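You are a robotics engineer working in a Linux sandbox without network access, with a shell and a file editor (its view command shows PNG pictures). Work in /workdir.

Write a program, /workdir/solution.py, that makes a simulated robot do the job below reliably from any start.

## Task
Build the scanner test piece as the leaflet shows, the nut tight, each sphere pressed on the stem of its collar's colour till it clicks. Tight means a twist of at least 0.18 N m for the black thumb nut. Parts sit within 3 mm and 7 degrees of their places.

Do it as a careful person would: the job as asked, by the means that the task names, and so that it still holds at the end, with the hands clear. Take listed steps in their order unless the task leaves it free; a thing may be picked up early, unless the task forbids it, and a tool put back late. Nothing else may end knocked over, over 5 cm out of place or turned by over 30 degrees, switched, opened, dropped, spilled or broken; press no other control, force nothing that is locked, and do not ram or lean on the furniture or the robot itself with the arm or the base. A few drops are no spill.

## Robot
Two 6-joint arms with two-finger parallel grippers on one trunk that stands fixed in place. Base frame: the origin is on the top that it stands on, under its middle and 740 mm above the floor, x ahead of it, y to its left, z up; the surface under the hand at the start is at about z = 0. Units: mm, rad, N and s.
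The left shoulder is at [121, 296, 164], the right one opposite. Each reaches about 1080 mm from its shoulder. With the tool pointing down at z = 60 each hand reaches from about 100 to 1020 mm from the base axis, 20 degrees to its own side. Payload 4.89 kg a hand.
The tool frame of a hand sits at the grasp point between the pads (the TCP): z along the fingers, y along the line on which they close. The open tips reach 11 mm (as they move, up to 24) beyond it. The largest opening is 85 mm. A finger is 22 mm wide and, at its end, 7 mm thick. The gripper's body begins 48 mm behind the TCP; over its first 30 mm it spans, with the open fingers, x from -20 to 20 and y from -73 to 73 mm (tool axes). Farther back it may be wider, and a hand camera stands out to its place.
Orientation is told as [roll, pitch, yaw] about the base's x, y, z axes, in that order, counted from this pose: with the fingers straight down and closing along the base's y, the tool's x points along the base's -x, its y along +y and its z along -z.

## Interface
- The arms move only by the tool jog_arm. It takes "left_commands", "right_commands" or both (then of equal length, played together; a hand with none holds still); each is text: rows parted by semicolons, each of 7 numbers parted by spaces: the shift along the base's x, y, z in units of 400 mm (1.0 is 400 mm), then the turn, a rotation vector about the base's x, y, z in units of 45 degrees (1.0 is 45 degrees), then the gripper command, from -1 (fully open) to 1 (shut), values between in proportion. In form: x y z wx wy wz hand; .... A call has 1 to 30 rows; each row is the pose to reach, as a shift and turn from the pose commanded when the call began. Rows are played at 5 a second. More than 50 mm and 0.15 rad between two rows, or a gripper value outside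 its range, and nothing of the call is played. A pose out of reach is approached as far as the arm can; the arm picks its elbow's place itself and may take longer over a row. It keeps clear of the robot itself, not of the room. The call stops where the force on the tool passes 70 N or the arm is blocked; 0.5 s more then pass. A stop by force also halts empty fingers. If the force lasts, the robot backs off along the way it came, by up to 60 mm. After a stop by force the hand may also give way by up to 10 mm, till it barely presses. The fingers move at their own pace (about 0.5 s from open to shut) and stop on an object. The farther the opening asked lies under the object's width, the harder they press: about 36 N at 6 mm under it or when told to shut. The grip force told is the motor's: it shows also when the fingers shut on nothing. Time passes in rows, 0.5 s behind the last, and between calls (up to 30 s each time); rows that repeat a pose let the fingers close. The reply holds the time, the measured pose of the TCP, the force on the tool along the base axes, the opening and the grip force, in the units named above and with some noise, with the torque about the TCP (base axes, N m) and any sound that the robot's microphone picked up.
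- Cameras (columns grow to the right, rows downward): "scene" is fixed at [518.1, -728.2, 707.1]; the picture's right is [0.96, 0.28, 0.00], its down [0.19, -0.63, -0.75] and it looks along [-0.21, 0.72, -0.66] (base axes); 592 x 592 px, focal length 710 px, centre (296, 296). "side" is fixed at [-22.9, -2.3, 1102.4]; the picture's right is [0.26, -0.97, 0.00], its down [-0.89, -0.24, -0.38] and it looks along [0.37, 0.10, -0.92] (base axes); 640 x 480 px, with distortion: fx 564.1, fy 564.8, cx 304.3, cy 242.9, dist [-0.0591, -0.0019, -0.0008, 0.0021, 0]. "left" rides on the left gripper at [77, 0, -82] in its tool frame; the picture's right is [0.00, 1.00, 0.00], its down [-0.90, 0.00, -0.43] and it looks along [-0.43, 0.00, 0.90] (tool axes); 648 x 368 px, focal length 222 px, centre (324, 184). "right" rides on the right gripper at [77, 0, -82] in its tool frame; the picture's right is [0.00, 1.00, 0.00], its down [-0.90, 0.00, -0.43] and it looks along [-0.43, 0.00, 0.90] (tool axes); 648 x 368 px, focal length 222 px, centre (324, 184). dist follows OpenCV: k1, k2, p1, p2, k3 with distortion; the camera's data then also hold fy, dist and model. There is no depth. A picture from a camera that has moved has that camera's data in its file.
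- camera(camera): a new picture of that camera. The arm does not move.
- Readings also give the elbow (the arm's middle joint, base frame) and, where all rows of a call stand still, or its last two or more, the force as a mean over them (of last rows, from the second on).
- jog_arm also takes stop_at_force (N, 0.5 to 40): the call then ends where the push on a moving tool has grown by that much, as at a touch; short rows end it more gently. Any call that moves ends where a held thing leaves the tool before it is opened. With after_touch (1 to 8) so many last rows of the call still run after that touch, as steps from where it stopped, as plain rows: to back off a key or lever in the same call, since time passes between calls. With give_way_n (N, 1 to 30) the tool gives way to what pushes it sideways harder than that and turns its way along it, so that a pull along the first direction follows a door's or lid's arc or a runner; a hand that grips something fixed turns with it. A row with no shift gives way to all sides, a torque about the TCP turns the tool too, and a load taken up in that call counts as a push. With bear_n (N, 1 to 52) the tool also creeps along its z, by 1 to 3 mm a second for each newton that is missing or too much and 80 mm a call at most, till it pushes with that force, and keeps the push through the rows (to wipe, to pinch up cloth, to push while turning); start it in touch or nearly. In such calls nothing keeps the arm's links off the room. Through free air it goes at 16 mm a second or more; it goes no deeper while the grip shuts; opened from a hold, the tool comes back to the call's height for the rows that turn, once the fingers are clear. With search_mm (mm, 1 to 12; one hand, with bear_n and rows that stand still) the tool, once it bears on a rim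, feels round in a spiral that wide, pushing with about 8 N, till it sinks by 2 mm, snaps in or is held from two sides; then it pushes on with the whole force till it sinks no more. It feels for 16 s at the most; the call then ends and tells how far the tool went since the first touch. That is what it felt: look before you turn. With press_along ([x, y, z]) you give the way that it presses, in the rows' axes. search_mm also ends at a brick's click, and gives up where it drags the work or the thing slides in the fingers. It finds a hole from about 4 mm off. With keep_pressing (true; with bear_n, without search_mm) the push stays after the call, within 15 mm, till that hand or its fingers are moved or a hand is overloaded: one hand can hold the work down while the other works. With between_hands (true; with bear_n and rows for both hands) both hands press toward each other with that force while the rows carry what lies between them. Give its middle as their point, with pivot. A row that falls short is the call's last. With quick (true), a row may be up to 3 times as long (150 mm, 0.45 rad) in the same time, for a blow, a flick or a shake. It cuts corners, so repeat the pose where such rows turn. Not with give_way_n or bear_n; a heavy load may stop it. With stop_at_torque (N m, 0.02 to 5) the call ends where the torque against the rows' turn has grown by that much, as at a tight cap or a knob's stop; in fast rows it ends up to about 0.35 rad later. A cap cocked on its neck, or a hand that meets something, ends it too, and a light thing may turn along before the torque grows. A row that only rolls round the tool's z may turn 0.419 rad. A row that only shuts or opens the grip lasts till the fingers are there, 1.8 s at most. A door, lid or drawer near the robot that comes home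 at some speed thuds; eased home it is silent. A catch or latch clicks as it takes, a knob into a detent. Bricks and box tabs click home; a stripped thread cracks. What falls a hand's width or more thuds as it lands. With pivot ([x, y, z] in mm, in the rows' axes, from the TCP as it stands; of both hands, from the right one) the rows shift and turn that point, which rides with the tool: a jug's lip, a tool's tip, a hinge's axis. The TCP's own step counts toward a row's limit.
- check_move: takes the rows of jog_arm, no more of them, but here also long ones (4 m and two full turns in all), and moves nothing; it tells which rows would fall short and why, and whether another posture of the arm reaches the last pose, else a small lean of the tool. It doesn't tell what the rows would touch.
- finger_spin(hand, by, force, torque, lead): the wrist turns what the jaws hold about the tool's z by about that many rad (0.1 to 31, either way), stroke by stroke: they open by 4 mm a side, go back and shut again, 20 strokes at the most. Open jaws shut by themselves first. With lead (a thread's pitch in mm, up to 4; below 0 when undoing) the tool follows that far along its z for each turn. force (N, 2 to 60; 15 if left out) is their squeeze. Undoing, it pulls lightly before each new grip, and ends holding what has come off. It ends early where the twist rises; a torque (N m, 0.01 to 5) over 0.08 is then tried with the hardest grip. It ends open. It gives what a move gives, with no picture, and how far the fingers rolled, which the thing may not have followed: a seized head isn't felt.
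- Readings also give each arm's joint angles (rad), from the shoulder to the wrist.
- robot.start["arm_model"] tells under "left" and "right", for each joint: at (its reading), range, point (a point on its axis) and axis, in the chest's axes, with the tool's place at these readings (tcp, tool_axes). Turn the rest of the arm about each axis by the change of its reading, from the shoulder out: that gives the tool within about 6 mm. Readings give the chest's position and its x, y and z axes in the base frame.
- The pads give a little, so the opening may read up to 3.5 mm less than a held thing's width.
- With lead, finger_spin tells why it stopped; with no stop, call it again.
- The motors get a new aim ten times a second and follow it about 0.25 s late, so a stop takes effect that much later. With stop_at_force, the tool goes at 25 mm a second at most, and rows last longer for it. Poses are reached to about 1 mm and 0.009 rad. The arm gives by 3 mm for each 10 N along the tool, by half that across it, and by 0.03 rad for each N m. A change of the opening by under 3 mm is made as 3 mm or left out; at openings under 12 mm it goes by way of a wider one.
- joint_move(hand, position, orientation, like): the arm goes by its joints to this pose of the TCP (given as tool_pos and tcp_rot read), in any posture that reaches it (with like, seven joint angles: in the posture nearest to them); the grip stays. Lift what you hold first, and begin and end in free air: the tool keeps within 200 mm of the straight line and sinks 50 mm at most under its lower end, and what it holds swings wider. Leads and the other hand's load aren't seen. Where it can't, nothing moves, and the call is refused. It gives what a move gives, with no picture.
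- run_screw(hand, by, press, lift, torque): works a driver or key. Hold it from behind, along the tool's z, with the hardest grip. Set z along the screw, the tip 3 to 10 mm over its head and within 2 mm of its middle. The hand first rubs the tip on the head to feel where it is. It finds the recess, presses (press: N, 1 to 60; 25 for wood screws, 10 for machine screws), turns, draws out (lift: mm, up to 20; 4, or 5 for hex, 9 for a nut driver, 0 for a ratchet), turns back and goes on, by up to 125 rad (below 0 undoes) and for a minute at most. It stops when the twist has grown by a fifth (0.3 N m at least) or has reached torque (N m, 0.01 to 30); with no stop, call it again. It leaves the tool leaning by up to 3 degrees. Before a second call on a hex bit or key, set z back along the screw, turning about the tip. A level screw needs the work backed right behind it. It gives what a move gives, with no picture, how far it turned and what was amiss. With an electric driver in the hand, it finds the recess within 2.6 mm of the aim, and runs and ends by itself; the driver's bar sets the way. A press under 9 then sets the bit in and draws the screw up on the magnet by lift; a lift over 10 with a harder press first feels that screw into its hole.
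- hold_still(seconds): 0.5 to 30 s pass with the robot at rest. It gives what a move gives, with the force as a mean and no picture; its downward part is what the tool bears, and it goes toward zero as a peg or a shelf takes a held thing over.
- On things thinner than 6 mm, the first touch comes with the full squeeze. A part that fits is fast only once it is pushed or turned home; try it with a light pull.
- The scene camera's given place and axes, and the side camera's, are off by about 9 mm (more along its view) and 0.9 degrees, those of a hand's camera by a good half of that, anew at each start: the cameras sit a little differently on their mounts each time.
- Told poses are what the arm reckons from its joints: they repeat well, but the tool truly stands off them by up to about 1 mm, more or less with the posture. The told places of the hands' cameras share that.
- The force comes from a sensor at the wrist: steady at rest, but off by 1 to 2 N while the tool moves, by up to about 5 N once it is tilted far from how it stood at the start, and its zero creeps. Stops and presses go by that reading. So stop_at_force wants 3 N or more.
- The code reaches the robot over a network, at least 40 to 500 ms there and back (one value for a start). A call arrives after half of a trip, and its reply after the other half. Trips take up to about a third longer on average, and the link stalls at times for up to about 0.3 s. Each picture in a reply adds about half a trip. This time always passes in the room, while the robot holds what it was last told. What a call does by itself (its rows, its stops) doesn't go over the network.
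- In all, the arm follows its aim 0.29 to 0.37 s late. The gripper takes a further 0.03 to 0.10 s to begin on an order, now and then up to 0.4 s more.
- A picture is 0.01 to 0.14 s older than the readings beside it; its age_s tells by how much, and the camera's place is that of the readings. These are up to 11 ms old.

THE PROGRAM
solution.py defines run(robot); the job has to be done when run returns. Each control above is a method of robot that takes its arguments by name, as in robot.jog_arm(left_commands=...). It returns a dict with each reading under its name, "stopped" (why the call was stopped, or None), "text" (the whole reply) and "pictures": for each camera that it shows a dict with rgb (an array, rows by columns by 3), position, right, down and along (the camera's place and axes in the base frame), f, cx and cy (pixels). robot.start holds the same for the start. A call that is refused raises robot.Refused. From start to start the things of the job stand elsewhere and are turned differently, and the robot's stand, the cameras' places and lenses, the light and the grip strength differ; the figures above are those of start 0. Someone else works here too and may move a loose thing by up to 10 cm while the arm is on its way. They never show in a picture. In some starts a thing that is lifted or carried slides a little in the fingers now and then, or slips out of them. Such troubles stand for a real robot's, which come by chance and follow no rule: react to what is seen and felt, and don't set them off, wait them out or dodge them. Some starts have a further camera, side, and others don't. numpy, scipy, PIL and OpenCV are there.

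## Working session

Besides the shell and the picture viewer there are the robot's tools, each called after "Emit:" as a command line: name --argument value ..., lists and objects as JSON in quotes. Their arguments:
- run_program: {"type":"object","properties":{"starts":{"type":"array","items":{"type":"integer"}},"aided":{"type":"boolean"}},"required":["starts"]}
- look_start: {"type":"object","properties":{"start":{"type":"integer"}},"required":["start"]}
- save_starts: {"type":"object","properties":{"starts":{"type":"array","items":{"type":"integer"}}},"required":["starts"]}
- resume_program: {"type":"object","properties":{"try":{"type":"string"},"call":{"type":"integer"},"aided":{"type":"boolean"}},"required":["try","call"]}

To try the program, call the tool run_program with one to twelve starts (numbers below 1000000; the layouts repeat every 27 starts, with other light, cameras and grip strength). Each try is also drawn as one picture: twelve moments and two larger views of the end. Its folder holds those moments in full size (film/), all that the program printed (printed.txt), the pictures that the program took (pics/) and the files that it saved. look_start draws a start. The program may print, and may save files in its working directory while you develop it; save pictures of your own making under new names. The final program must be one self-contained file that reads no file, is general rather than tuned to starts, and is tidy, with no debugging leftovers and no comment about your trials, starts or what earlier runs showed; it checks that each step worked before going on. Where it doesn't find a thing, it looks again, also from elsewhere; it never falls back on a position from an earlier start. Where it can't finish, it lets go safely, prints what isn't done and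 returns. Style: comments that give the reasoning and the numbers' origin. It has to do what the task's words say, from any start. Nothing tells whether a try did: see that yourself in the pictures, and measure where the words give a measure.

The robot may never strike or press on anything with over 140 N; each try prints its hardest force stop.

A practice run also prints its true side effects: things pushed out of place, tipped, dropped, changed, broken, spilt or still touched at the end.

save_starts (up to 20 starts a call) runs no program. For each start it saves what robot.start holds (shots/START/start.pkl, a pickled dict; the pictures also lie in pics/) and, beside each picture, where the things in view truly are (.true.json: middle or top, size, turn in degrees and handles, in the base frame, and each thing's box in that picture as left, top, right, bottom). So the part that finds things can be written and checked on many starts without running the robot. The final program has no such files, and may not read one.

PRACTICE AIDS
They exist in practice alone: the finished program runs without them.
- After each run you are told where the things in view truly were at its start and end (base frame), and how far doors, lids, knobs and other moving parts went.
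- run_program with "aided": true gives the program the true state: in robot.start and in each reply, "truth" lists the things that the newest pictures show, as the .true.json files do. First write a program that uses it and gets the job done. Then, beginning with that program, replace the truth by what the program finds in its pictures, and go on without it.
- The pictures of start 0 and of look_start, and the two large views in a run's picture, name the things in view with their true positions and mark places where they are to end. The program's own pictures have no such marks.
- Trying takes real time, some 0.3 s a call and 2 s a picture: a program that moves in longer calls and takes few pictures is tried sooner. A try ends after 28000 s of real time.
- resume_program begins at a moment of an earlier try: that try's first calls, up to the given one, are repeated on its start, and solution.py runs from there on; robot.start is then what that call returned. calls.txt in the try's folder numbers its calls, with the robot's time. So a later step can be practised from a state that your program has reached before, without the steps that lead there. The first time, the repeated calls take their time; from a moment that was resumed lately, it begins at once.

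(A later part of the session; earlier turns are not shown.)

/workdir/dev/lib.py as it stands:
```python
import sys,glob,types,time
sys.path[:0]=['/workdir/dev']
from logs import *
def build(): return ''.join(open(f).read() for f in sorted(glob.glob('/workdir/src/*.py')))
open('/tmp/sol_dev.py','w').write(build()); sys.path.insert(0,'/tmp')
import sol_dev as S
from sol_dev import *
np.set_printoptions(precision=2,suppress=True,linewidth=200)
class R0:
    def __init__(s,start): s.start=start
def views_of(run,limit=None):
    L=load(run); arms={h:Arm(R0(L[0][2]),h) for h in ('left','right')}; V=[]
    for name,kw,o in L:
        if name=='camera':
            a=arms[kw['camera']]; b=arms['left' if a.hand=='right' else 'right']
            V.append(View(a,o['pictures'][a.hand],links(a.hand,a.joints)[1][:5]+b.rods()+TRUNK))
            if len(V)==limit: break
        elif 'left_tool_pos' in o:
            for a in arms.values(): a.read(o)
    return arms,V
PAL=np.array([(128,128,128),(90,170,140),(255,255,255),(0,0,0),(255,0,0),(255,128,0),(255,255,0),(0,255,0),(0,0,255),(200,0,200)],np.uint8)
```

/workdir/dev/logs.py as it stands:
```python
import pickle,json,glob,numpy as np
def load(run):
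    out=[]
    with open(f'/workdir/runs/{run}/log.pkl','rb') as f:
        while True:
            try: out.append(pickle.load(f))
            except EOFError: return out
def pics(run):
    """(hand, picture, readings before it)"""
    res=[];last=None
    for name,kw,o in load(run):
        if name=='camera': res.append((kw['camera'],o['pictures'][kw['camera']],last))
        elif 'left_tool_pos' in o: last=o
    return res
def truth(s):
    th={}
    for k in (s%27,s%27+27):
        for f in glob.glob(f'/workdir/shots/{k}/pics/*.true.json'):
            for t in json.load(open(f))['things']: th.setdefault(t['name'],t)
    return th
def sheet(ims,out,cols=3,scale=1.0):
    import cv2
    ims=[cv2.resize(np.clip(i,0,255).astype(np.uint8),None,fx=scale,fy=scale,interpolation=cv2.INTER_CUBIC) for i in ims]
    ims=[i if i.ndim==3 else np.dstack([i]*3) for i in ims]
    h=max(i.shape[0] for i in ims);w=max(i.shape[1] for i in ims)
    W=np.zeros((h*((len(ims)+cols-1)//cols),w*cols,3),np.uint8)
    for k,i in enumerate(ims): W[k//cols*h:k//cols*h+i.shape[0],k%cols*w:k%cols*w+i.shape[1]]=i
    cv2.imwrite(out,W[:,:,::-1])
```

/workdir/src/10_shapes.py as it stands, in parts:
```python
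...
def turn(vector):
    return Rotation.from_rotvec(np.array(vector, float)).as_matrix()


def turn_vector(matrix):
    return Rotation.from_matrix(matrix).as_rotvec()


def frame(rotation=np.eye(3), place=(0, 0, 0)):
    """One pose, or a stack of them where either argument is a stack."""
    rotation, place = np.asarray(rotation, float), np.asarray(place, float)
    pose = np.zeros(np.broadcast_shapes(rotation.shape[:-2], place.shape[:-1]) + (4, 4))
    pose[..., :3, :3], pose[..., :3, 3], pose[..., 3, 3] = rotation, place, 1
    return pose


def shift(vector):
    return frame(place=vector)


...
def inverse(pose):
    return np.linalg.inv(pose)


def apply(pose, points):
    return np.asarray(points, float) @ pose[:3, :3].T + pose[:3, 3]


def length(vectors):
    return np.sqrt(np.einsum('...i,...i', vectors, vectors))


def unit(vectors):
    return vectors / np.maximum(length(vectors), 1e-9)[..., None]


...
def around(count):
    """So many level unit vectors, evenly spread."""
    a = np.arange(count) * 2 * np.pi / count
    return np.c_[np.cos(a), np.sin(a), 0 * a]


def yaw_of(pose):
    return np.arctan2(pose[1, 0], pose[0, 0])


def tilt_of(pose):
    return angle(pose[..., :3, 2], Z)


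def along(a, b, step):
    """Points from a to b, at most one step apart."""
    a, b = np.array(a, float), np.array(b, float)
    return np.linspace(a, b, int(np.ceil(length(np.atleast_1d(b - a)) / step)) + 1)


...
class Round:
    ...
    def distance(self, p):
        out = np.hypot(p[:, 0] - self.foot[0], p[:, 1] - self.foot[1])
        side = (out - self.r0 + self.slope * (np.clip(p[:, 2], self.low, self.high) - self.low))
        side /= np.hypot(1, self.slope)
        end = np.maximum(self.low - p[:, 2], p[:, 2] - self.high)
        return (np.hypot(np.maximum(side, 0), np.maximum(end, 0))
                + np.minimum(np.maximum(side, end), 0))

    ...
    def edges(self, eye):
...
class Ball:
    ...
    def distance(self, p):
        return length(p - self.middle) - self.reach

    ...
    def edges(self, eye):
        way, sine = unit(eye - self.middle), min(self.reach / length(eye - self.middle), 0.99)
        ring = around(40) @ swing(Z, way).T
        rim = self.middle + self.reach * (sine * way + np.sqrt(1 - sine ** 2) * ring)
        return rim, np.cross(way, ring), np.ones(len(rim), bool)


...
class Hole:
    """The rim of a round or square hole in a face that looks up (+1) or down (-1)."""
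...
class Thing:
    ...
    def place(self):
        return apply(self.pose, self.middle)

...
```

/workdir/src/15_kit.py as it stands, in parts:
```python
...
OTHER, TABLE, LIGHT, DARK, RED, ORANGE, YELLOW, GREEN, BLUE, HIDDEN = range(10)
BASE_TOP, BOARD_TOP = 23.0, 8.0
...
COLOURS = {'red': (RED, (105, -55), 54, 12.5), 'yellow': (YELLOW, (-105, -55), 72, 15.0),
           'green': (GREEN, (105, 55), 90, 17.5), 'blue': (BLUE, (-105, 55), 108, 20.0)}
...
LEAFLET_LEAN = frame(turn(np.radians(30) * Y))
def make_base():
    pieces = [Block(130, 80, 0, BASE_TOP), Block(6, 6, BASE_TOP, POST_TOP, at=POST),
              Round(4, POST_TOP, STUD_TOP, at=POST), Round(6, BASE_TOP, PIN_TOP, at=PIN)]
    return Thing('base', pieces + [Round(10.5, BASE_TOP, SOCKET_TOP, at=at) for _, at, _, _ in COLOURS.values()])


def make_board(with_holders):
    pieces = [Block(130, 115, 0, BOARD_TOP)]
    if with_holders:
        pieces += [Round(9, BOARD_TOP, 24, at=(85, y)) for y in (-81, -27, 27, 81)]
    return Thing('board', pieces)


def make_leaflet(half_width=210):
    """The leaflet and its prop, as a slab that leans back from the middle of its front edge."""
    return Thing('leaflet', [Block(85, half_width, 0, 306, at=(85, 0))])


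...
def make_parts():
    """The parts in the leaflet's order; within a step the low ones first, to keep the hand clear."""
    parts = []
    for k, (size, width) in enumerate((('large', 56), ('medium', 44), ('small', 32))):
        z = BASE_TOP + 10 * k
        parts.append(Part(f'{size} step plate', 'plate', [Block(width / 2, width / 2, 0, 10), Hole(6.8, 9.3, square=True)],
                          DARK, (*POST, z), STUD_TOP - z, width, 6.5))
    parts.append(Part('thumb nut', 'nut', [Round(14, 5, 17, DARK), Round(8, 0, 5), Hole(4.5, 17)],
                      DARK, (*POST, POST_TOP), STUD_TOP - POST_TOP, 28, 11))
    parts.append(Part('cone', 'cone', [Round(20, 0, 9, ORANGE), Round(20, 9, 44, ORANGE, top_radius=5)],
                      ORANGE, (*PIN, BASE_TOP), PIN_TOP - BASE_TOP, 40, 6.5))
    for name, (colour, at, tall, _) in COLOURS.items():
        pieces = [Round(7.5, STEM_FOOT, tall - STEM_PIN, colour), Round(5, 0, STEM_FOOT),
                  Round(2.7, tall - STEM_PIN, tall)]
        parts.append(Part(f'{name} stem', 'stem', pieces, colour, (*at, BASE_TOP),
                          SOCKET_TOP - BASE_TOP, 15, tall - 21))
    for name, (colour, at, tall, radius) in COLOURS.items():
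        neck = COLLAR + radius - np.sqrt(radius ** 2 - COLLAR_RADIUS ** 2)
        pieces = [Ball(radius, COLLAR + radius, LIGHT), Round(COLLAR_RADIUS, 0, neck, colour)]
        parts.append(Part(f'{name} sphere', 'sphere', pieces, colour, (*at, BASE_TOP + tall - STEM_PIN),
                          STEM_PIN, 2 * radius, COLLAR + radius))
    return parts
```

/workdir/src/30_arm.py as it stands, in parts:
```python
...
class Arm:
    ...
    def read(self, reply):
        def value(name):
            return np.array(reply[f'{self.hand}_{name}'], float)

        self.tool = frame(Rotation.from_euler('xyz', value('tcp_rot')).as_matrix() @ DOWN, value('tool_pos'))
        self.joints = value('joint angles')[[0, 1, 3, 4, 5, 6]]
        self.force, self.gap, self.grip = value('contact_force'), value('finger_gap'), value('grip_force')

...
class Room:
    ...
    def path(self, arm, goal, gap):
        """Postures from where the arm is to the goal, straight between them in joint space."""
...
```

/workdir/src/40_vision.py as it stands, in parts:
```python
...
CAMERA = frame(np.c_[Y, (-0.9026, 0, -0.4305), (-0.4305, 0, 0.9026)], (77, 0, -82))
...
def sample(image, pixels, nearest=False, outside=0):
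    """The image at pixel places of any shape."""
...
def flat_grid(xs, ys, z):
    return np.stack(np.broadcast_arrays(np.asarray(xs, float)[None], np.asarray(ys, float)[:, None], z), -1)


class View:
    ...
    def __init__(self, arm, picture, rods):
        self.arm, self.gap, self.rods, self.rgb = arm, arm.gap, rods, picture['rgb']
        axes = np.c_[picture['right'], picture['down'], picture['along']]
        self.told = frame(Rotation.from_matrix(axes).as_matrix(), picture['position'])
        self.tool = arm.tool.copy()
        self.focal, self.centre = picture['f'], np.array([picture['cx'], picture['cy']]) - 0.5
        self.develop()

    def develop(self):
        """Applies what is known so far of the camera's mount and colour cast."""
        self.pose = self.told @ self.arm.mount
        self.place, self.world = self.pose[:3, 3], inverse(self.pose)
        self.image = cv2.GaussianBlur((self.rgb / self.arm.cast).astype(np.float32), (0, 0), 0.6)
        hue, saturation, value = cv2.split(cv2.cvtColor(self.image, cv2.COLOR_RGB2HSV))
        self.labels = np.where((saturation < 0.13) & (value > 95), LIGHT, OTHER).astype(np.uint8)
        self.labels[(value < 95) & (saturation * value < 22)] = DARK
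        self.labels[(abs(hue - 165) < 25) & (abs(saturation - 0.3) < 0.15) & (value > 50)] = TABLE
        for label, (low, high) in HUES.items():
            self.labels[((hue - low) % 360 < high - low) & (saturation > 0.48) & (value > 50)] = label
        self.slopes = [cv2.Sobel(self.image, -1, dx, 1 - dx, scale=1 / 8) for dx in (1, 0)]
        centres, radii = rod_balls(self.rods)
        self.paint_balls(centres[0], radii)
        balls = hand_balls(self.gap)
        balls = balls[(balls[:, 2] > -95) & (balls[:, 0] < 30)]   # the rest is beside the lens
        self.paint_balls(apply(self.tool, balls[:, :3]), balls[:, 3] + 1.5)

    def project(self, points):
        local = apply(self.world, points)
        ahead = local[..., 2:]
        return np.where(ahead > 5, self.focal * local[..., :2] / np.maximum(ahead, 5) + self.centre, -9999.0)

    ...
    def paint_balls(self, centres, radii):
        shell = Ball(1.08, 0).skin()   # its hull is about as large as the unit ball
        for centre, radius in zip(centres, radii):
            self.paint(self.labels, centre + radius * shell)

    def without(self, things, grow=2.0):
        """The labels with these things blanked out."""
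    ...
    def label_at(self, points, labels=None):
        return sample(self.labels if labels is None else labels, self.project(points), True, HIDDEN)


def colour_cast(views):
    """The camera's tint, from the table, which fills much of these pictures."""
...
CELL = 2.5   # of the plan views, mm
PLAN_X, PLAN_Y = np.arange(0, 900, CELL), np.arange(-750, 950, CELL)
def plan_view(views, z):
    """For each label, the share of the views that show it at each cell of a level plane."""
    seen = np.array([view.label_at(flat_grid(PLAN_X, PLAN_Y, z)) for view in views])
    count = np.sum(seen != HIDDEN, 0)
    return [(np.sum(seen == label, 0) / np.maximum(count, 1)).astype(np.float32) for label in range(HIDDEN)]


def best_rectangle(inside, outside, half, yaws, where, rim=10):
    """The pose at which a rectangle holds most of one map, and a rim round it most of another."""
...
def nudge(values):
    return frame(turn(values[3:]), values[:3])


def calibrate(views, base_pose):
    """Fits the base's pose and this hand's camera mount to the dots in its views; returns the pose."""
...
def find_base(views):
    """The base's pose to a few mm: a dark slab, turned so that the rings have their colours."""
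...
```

View /workdir/v/a.png

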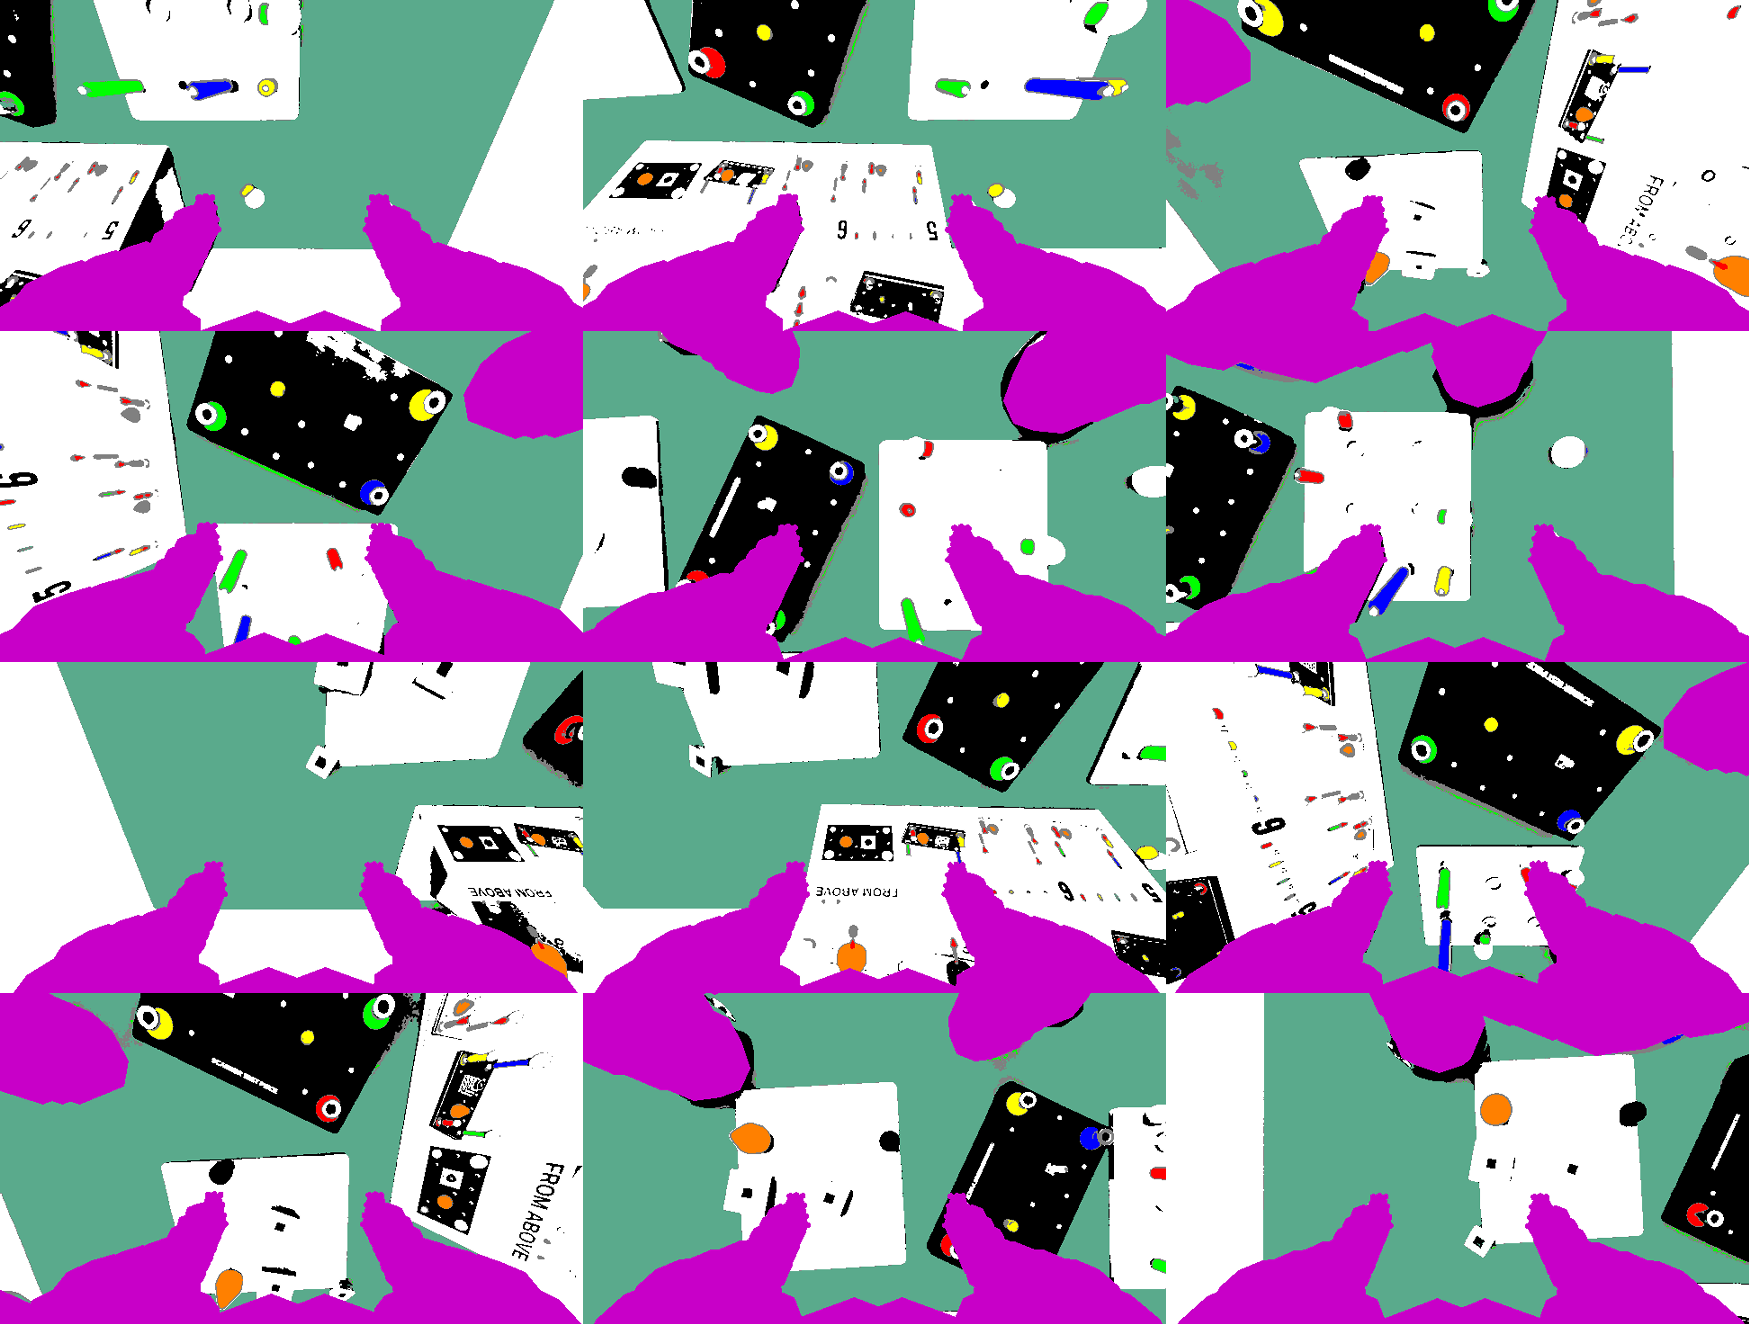

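```bash
cd /workdir && python3 - <<'E'
p='src/40_vision.py'; s=open(p).read()
s=s.replace('''        axes = np.c_[picture['right'], picture['down'], picture['along']]
        self.told = frame(Rotation.from_matrix(axes).as_matrix(), picture['position'])
        self.tool = arm.tool.copy()
''','''        # The camera is placed from the tool's reading, so that the error of this
        # reading drops out of a short move to what the picture shows.
        self.tool = arm.tool.copy()
        self.told = self.tool @ CAMERA
''')
s=s.replace("self.paint_balls(centres[0], radii)","self.paint_balls(centres[0], radii + 18)   # the arms' feet flare out")
s+='''

def find_walls(views):
    """x of the wall ahead and y of the one to the left: where the table ends."""
    table = cv2.erode((plan_view(views, 0.0)[TABLE] > 0.5).astype(np.uint8), np.ones((3, 3)))
    return np.array([cells[np.flatnonzero(table.sum(axis) > 12)[-1]] + CELL for axis, cells in enumerate((PLAN_X, PLAN_Y))])


def find_leaflet(views, wall):
    """Its pose, from the straight edge along which it meets the table."""
    table = plan_view(views, 0.0)[TABLE]
    _, pose = best_rectangle(1 - table, table, (20, 210), np.radians(np.arange(-10, 10.1, 0.5)),
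                             ((380, wall - 100), (-300, 300)))
    return pose @ shift(-20 * X) @ LEAFLET_LEAN


def find_board(board, views, side):
    shares = plan_view(views, BOARD_TOP)
    _, pose = best_rectangle(shares[LIGHT], shares[TABLE], (130, 115), np.radians(range(-30, 31, 2)),
                             ((150, 480), (side * 80, side * 520)))
    return fit(board, pose, views, (20, 20, 0, 0, 0, 0.2), reaches=(6, 4, 2, 2))


# ------------------------------------------------- fitting shapes to edges

def in_sight(points, eye, distance, steps):
    """Which points the eye sees, past whatever the distance function stands for."""
    probes = points[:, None] + unit(eye - points)[:, None] * steps[:, None]
    return distance(probes.reshape(-1, 3), 1.0).reshape(len(points), len(steps)).min(1) > -0.3


def visible_edges(thing, pose, view, others=()):
    """Edge points, their normals in the picture, their weights, and points just inside with their labels."""
    eye, rows = apply(inverse(pose), view.place), []
    for piece in thing.pieces:
        points, ways, outline = piece.edges(eye)
        inside = points + 2.5 * unit(piece.middle - points)
        rows.append(np.c_[points, ways, inside, np.where(outline | isinstance(piece, Hole), 1, 0.5),
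                          np.where(outline, piece.colour or OTHER, OTHER)])
    rows = np.vstack(rows)
    if len(thing.pieces) > 1:
        rows = rows[in_sight(rows[:, :3], eye, thing.local_distance, np.arange(0.9, 7, 0.5) ** 2)]
    middle = apply(pose, thing.middle)
    line = along(middle, view.place, 10)
    for other in others:
        if other is not thing and other.pose is not None and other.distance(line, 200).min() < thing.reach:
            rows = rows[in_sight(apply(pose, rows[:, :3]), view.place, other.distance, np.arange(1, 220, 4))]
    points = apply(pose, rows[:, :3])
    ways = unit(view.project(points + 0.1 * rows[:, 3:6] @ pose[:3, :3].T) - view.project(points))
    return points, ways[:, ::-1] * (1, -1), rows[:, 9], apply(pose, rows[:, 6:9]), rows[:, 10]


def contrast(view, pixels, normals):
    """How sharply the colour changes across the normals, less its change along the edge."""
    across, down = (sample(slope, pixels) for slope in view.slopes)
    u, v = normals[..., :1].astype(np.float32), normals[..., 1:].astype(np.float32)
    return np.maximum(length(across * u + down * v) - length(across * v - down * u), 0)


def sureness(strength):
    """From 0 to 1. Grain makes about 2 grey levels a pixel, a faint edge about 8."""
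    return strength / (strength + 8)


def likeness(thing, pose, views, others=(), offsets=np.zeros((1, 3))):
    """From 0 to 1, how well the pictures show the thing at this pose, for each offset from it."""
    edge, edge_count, colour, colour_count = np.zeros((4, len(offsets)))
    for view in views:
        points, normals, weights, inside, labels = visible_edges(thing, pose, view, others)
        weights = weights * (view.label_at(points + offsets[:, None]) != HIDDEN)
        edge += np.sum(weights * sureness(contrast(view, view.project(points + offsets[:, None]), normals)), 1)
        edge_count += weights.sum(1)
        # The part's own colour counts most: white is also the colour of the boards.
        weights = weights * np.select([labels == OTHER, labels == LIGHT], [0, 0.25], 1)
        colour += np.sum(weights * (view.label_at(inside + offsets[:, None]) == labels), 1)
        colour_count += weights.sum(1)
    return edge / (edge_count + 8) * (colour + 2) / (colour_count + 2)


def fit(thing, pose, views, spread=(10, 10, 10, 0.5, 0.5, 0.5), anchor=None, others=(), reaches=(4, 3, 2, 1.2, 1)):
    """Moves the pose till the thing's edges lie on edges in the pictures.

    spread: how far it is expected to be off, along and about the anchor's axes.
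    reaches: how many mm each round looks to either side for an edge.
    """
    anchor = shift(apply(pose, thing.middle)) if anchor is None else anchor
    start, x, prior = pose, np.zeros(6), np.diag(1 / np.maximum(spread, 1e-5) ** 2)
    for reach in reaches:
        slopes, misses, weights = [np.zeros((0, 6))], [[]], [[]]
        for view in views:
            points, normals, weight = visible_edges(thing, pose, view, others)[:3]
            local = apply(view.world, points)
            scale = view.focal / max(length(apply(pose, thing.middle) - view.place), 50)   # pixels a mm
            window = max(reach * scale, 1.5) + 0.5
            offsets = along(-window, window, 0.5)
            profile = contrast(view, view.project(points)[:, None] + offsets[:, None] * normals[:, None], normals[:, None])
            left, middle, right = profile[:, :-2], profile[:, 1:-1], profile[:, 2:]
            merit = sureness(middle) * (middle > left) * (middle >= right) * np.exp(-0.7 * (offsets[1:-1] / window) ** 2)
            at = np.arange(len(points)), np.argmax(merit, 1)
            between = (left[at] - right[at]) / (2 * np.minimum(left[at] - 2 * middle[at] + right[at], -1e-6))
            miss = offsets[1:-1][at[1]] + np.clip(between, -0.5, 0.5) * (offsets[1] - offsets[0])
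            depth = np.maximum(local[:, 2:], 5)
            push = view.focal / depth * np.c_[normals, -np.sum(normals * local[:, :2], 1) / depth[:, 0]] @ view.pose[:3, :3].T
            lever = points - anchor[:3, 3] - anchor[:3, :3] @ x[:3]
            slopes.append(np.c_[push @ anchor[:3, :3], np.cross(lever, push) @ anchor[:3, :3]] / scale)
            misses.append(miss / scale)
            weights.append(weight * merit[at] ** 2 * (view.label_at(points) != HIDDEN) * scale ** 2)
        slopes, misses, weights = np.vstack(slopes), np.concatenate(misses), np.concatenate(weights)
        step = np.zeros(6)
        for tolerance in reach * np.array([1.0, 0.6, 0.4, 0.3]):
            # Neighbouring points share their errors, so each is trusted to a pixel only.
            trust = weights / (1 + ((misses - slopes @ step) / tolerance) ** 2) ** 2
            step = np.linalg.solve(slopes.T * trust @ slopes + prior, slopes.T * trust @ misses - prior @ x)
        x = np.r_[x[:3] + step[:3], turn_vector(turn(step[3:]) @ turn(x[3:]))]
        pose = anchor @ nudge(x) @ inverse(anchor) @ start
    return pose


# ------------------------------------------------------------ finding parts

def resting_turns(part):
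    """The ways the part may lie: flat, or propped on a board's edge, or on its side."""
    if part.kind == 'plate':
        return [turn(yaw * Z) for yaw in np.radians(np.arange(0, 90, 9))]
    tilts = {'nut': {20: 6, 43: 10, 90: 8}, 'cone': {18: 8, 110: 12}, 'stem': {90: 24},
             'sphere': {40: 8, 73: 14, 102: 12}}[part.kind]
    return [np.eye(3)] + [turn(np.radians(tilt) * axis) for tilt, count in tilts.items() for axis in around(count)]


def clues(part, views, known):
    """Spots where the part's colour, or a plate's hole, shows in several views; the best first."""
    spots = []
    for z in {'stem': (40.0, 10.0), 'sphere': (14.0,)}.get(part.kind, (17.0,)):
        grid = flat_grid(PLAN_X[:300], PLAN_Y, z)
        votes, count = np.zeros((2, *grid.shape[:2]), np.float32)
        for view in views:
            pixels = view.project(grid)
            labels = sample(view.without(known), pixels, True, HIDDEN)
            near = (length(grid - view.place) < 1.8 * view.place[2]) & (labels != HIDDEN)
            if part.kind == 'plate':
                # The hole is darker than every point of a ring on the plate's top.
                grey = cv2.GaussianBlur(sample(view.image, pixels).min(2) * near, (0, 0), 0.8)
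                ring = np.zeros((11, 11), np.uint8)
                cv2.circle(ring, (5, 5), 5, 1)
                vote = np.clip((cv2.erode(grey, ring) - grey) / 60, 0, 1)
            else:
                vote = cv2.blur((labels == part.colour).astype(np.float32), (7, 7))
            votes += vote * near
            count += near
        votes = cv2.GaussianBlur(votes / (count + 1), (0, 0), 1.2)
        peaks = (votes == cv2.dilate(votes, np.ones((13, 13)))) & (votes > 0.004)
        spots += zip(votes[peaks], grid[peaks])
    return [spot for _, spot in sorted(spots, key=lambda pair: -pair[0])]


def best_views(views, spot, count=4):
    showing = [view for view in views if np.mean(view.label_at(spot + 12 * around(6)) != HIDDEN) > 0.6]
    return sorted(showing, key=lambda view: length(view.place - spot))[:count]


def match(part, spot, views, others):
    """The part's best pose near a spot, and its likeness."""
    views = best_views(views, spot)
    span = np.arange(-15, 15.1, 2.5) if part.kind == 'sphere' else np.arange(-8, 8.1, 2)
    floors = (0.0, BOARD_TOP, BASE_TOP) if others[0].distance(spot[None])[0] < 12 else (0.0, BOARD_TOP)
    offsets = np.vstack([flat_grid(span, span, floor).reshape(-1, 3) for floor in floors])
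    marked = next((piece for piece in part.pieces if piece.colour == part.colour), part.pieces[0])
    guesses = []
    for rotation in resting_turns(part):
        pose = frame(rotation, (*(spot - rotation @ marked.middle)[:2], -(part.skin @ rotation[2]).min()))
        scores = likeness(part, pose, views, offsets=offsets)
        guesses.append((scores.max(), shift(offsets[np.argmax(scores)]) @ pose))
    poses = [fit(part, pose, views, others=others) for _, pose in sorted(guesses, key=lambda pair: -pair[0])[:3]]
    return max(((likeness(part, pose, views, others)[0], pose) for pose in poses), key=lambda pair: pair[0])
'''
open(p,'w').write(s)
p='src/15_kit.py'; s=open(p).read()
s=s.replace("Hole(6.8, 9.3, square=True)","Hole(6.8, 10, square=True)")
open(p,'w').write(s)
E
cat >> dev/lib.py <<'E'
NAMES={'thumb nut':'black thumb nut','cone':'gauge cone',**{f'{c} sphere':f'{c} collar sphere' for c in COLOURS}}
def tname(p): return NAMES.get(p.name,p.name)
def prep(run,limit=12):
    arms,V=views_of(run,limit)
    for a in arms.values(): a.cast=colour_cast([v for v in V[:12] if v.arm is a])
    for v in V: v.develop()
    base=make_base(); b=find_base(V[:12])
    for a in arms.values(): base.pose=calibrate([v for v in V[:12] if v.arm is a],b)
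    for v in V[12:]: v.develop()
    return arms,V,base
def overlay(view,things,others=(),k=3,crop=None,poses=None):
    im=cv2.resize(view.rgb,None,fx=k,fy=k,interpolation=cv2.INTER_CUBIC); allp=[]
    for n,t in enumerate(things):
        pose=poses[n] if poses else t.pose
        if pose is None: continue
        P=view.project(visible_edges(t,pose,view,others)[0]); allp.append(P)
        for u,v in P:
            if u>-999: cv2.circle(im,(int(round((u+.5)*k*16-8)),int(round((v+.5)*k*16-8))),14,(255,0,255),-1,cv2.LINE_AA,4)
    if crop:
        c=(view.project(apply(poses[0] if poses else things[0].pose,things[0].middle))*k).astype(int); im=np.pad(im,((crop,crop),(crop,crop),(0,0)))
        c=np.clip(c,0,(648*k,368*k)); im=im[c[1]:c[1]+2*crop,c[0]:c[0]+2*crop]
    return im
E
cat > dev/t5.py <<'E'
from lib import *
for s in map(int,sys.argv[1:]):
    arms,V,base=prep(f'010_start{s}'); T=truth(s); t=time.time()
    walls=find_walls(V); leaf=make_leaflet(); leaf.pose=find_leaflet(V,walls[0])
    boards=[make_board(False),make_board(True)]
    for b,side in zip(boards,(-1,1)): b.pose=find_board(b,V,side)
    print('==',s,'walls',walls,'leaf',apply(leaf.pose@inverse(LEAFLET_LEAN),(96.5,0,0))[:2],round(np.degrees(yaw_of(leaf.pose)),1),T['test piece leaflet']['centre'][:2],T['test piece leaflet']['yaw']+90,
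          *[(b.pose[:2,3].round(1),round(np.degrees(yaw_of(b.pose)),1)) for b in boards],[T[n]['centre'][:2] for n in ('gauge parts board','sphere parts board') if n in T],round(time.time()-t,1))
    parts=make_parts(); known=[base,leaf]
    for p in parts:
        t=time.time(); sp=clues(p,V,known); t1=time.time()-t; res=[match(p,x,V,[base,leaf]+boards+[q for q in parts if q.pose is not None]) for x in sp[:5 if p.kind=='plate' else 3]]
        k=int(np.argmax([r[0] for r in res])); p.pose=res[k][1]; known.append(p); tr=T[tname(p)]
        print(f'{p.name:18s}',k,np.round([r[0] for r in res],2),'err',p.place-tr['centre'],'tilt',round(np.degrees(tilt_of(p.pose))),tr['tilt'],round(t1,1),round(time.time()-t,1))
    sheet([overlay(v,[p],[base,leaf]+boards+parts,k=4,crop=130) for p in parts for v in best_views(V,p.place,2)],f'/workdir/v/f{s}.png',cols=7)
E
cd dev && python3 t5.py 0 3
```

```text
== 0 walls [745.  692.5] leaf [626.36 -71.07] -4.0 [623.0, -72.0] -4.0 (array([ 355.7, -242.8]), np.float64(-4.2)) (array([361.6, 297. ]), np.float64(-0.5)) [[356.0, -243.0], [363.0, 297.0]] 2.4
large step plate   0 [0.69 0.39 0.28 0.18 0.27] err [-0.03 -0.14 -1.36] tilt 1 0 0.4 2.2
medium step plate  0 [0.64 0.37 0.21 0.29 0.28] err [ 0.17  0.43 -0.22] tilt 1 0 0.4 2.2
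small step plate   0 [0.7  0.35 0.31 0.3  0.32] err [ 0.4  -0.25 -2.01] tilt 15 16 0.4 2.0
thumb nut          0 [0.74 0.14 0.07] err [-0.45  0.47 -1.96] tilt 6 0 0.2 1.9
cone               0 [0.7] err [-0.15 -0.21  1.05] tilt 14 17 0.2 0.9
red stem           1 [0.13 0.49 0.12] err [-0.5   1.45 -0.77] tilt 3 0 0.4 2.4
yellow stem        0 [0.45 0.34 0.16] err [-1.05 -0.54 -0.55] tilt 3 0 0.4 2.3
green stem         0 [0.34 0.04 0.14] err [ 0.23  0.46 -1.12] tilt 1 0 0.4 3.2
blue stem          0 [0.41 0.18 0.17] err [-0.81 -0.96  0.24] tilt 0 0 0.4 2.7
red sphere         0 [0.48] err [-0.38  0.15  0.66] tilt 65 81 0.2 1.3
yellow sphere      0 [0.47] err [-1.14 -0.48  0.22] tilt 73 75 0.2 1.2
green sphere       0 [0.65] err [-2.49  2.94 -2.53] tilt 0 59 0.3 1.3
blue sphere        0 [0.68] err [ 1.19  2.26 -0.42] tilt 39 0 0.2 1.3
== 3 walls [647.5 692.5] leaf [528.79  -0.11] -1.0 [526.0, -2.0] -1.0 (array([ 234.6, -246.4]), np.float64(3.3)) (array([264.5, 290.4]), np.float64(0.2)) [[264.0, 290.0]] 2.4
large step plate   0 [0.76 0.44 0.27 0.22 0.26] err [0.56 0.05 0.64] tilt 1 0 0.4 2.1
medium step plate  0 [0.65 0.35 0.28 0.33 0.35] err [0.21 0.48 0.37] tilt 1 0 0.4 2.2
small step plate   0 [0.71 0.27 0.43 0.41 0.39] err [-0.49  0.48  1.34] tilt 15 16 0.4 1.9
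thumb nut          0 [0.74 0.26 0.26] err [ 0.77  0.59 -0.35] tilt 0 0 0.2 1.1
cone               0 [0.71] err [0.21 1.72 2.88] tilt 2 0 0.2 0.8
red stem           0 [0.5  0.09 0.1 ] err [ 1.1   1.59 -1.45] tilt 4 0 0.3 2.1
yellow stem        0 [0.12 0.03 0.05] err [156.06 -50.27 -29.09] tilt 95 0 0.4 1.9
green stem         0 [0.25 0.09 0.05] err [ 0.58  0.16 -0.59] tilt 0 0 0.4 3.2
blue stem          0 [0.28 0.09 0.1 ] err [ 1.01  1.   -0.76] tilt 0 0 0.4 3.3
red sphere         0 [0.5] err [-0.16 -0.03 -0.84] tilt 68 81 0.2 0.8
yellow sphere      0 [0.19 0.04] err [-141.99   29.49    3.62] tilt 38 74 0.2 2.3
green sphere       0 [0.64 0.07 0.04] err [ 0.59  3.71 -3.42] tilt 1 70 0.2 4.2Traceback (most recent call last):
  File "/workdir/dev/t5.py", line 12, in <module>
    k=int(np.argmax([r[0] for r in res])); p.pose=res[k][1]; known.append(p); tr=T[tname(p)]
          ~~~~~~~~~^^^^^^^^^^^^^^^^^^^^^
    return _wrapfunc(a, 'argmax', axis=axis, out=out, **kwds)
    return _wrapit(obj, method, *args, **kwds)
    result = getattr(arr, method)(*args, **kwds)
ValueError: attempt to get argmax of an empty sequence
```

View /workdir/v/f0.png

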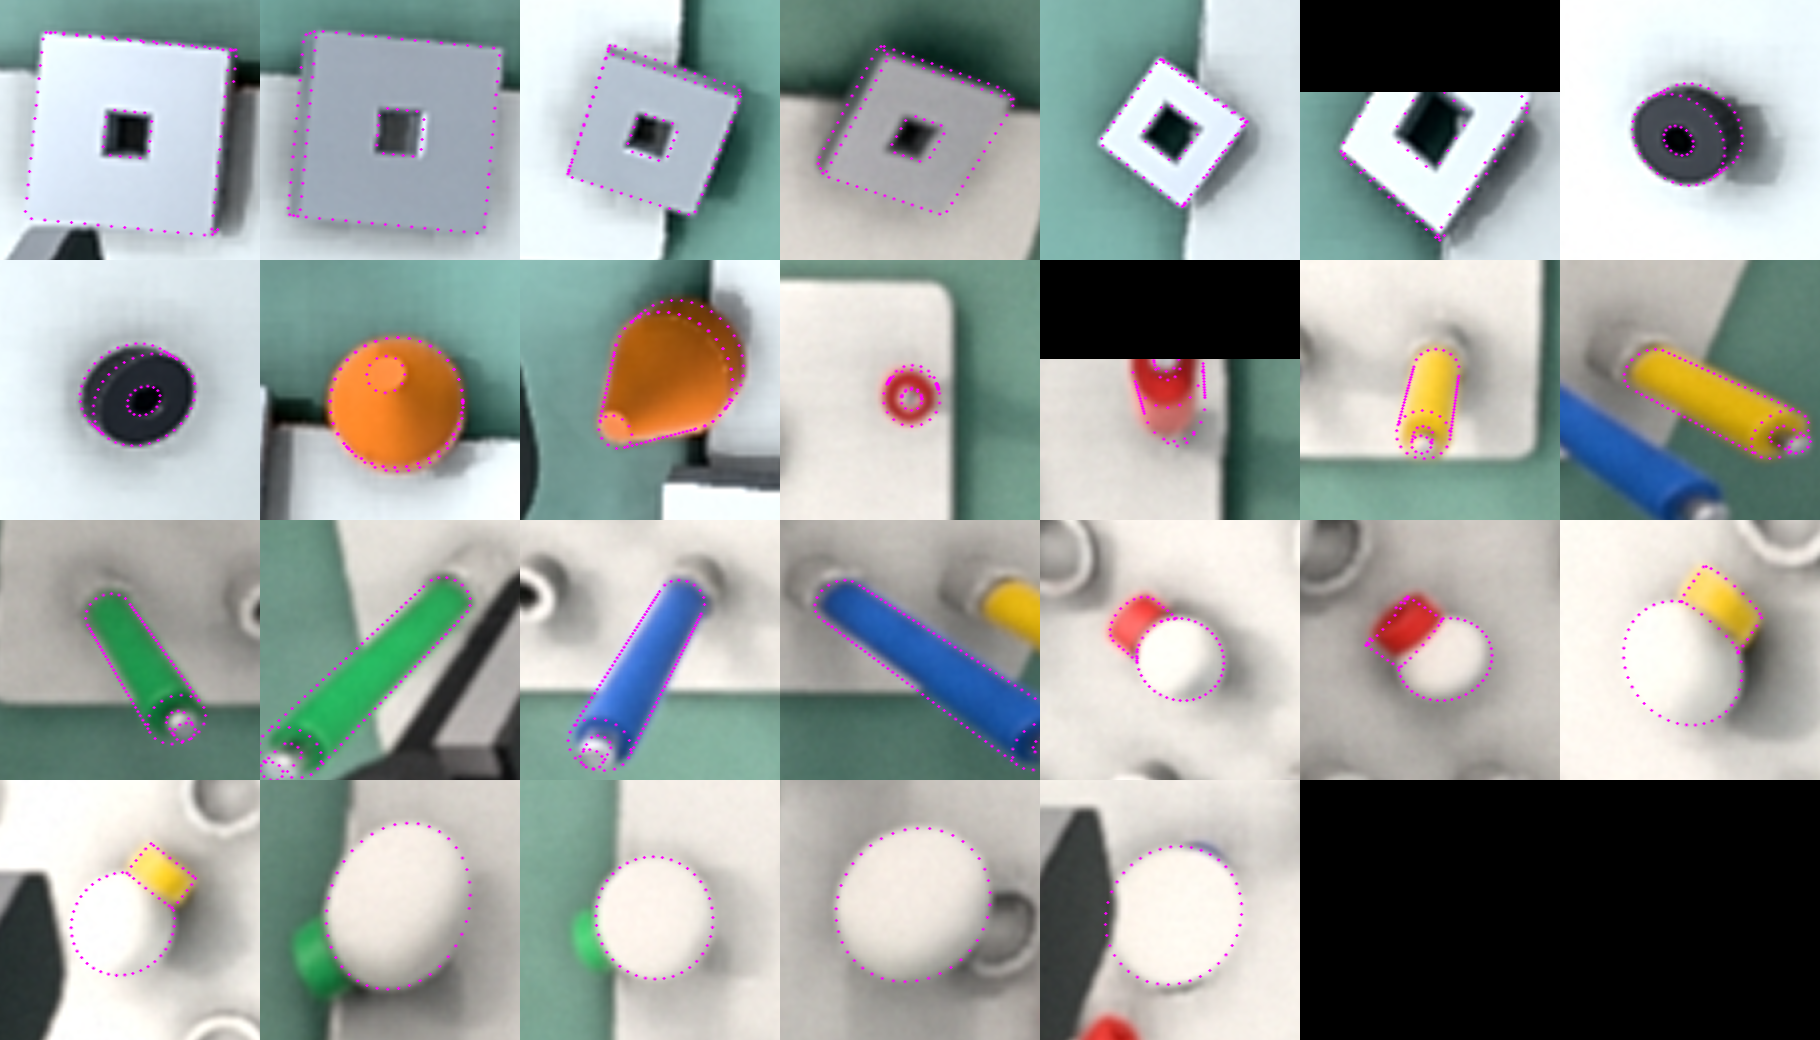

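```bash
cd /workdir && python3 - <<'E'
import sys; sys.path.insert(0,'dev')
from logs import *
def g(f): return list(pickle.load(open(f,'rb'))['pictures'].values())[0]['rgb']
a=g('runs/006_start26/s0.pkl')[140:250,270:380]; b=g('runs/006_start26/s6.pkl')[120:260,150:420]; c=g('runs/006_start26/s2.pkl')[150:330,0:190]; d=g('runs/006_start26/s5.pkl')[120:230,440:560]
import cv2
r=lambda i,k: cv2.resize(i,None,fx=k,fy=k,interpolation=cv2.INTER_CUBIC)
n=[p['rgb'] for s in (2,5,7,8) for h,p,o in pics(f'010_start{s}')[6:]]
cv2.imwrite('v/a.png',np.vstack([np.hstack([r(a,5),r(d,5),np.zeros((550,200,3),np.uint8)]),r(b,5)])[:,:,::-1])
E
```

```text
(no output)
```

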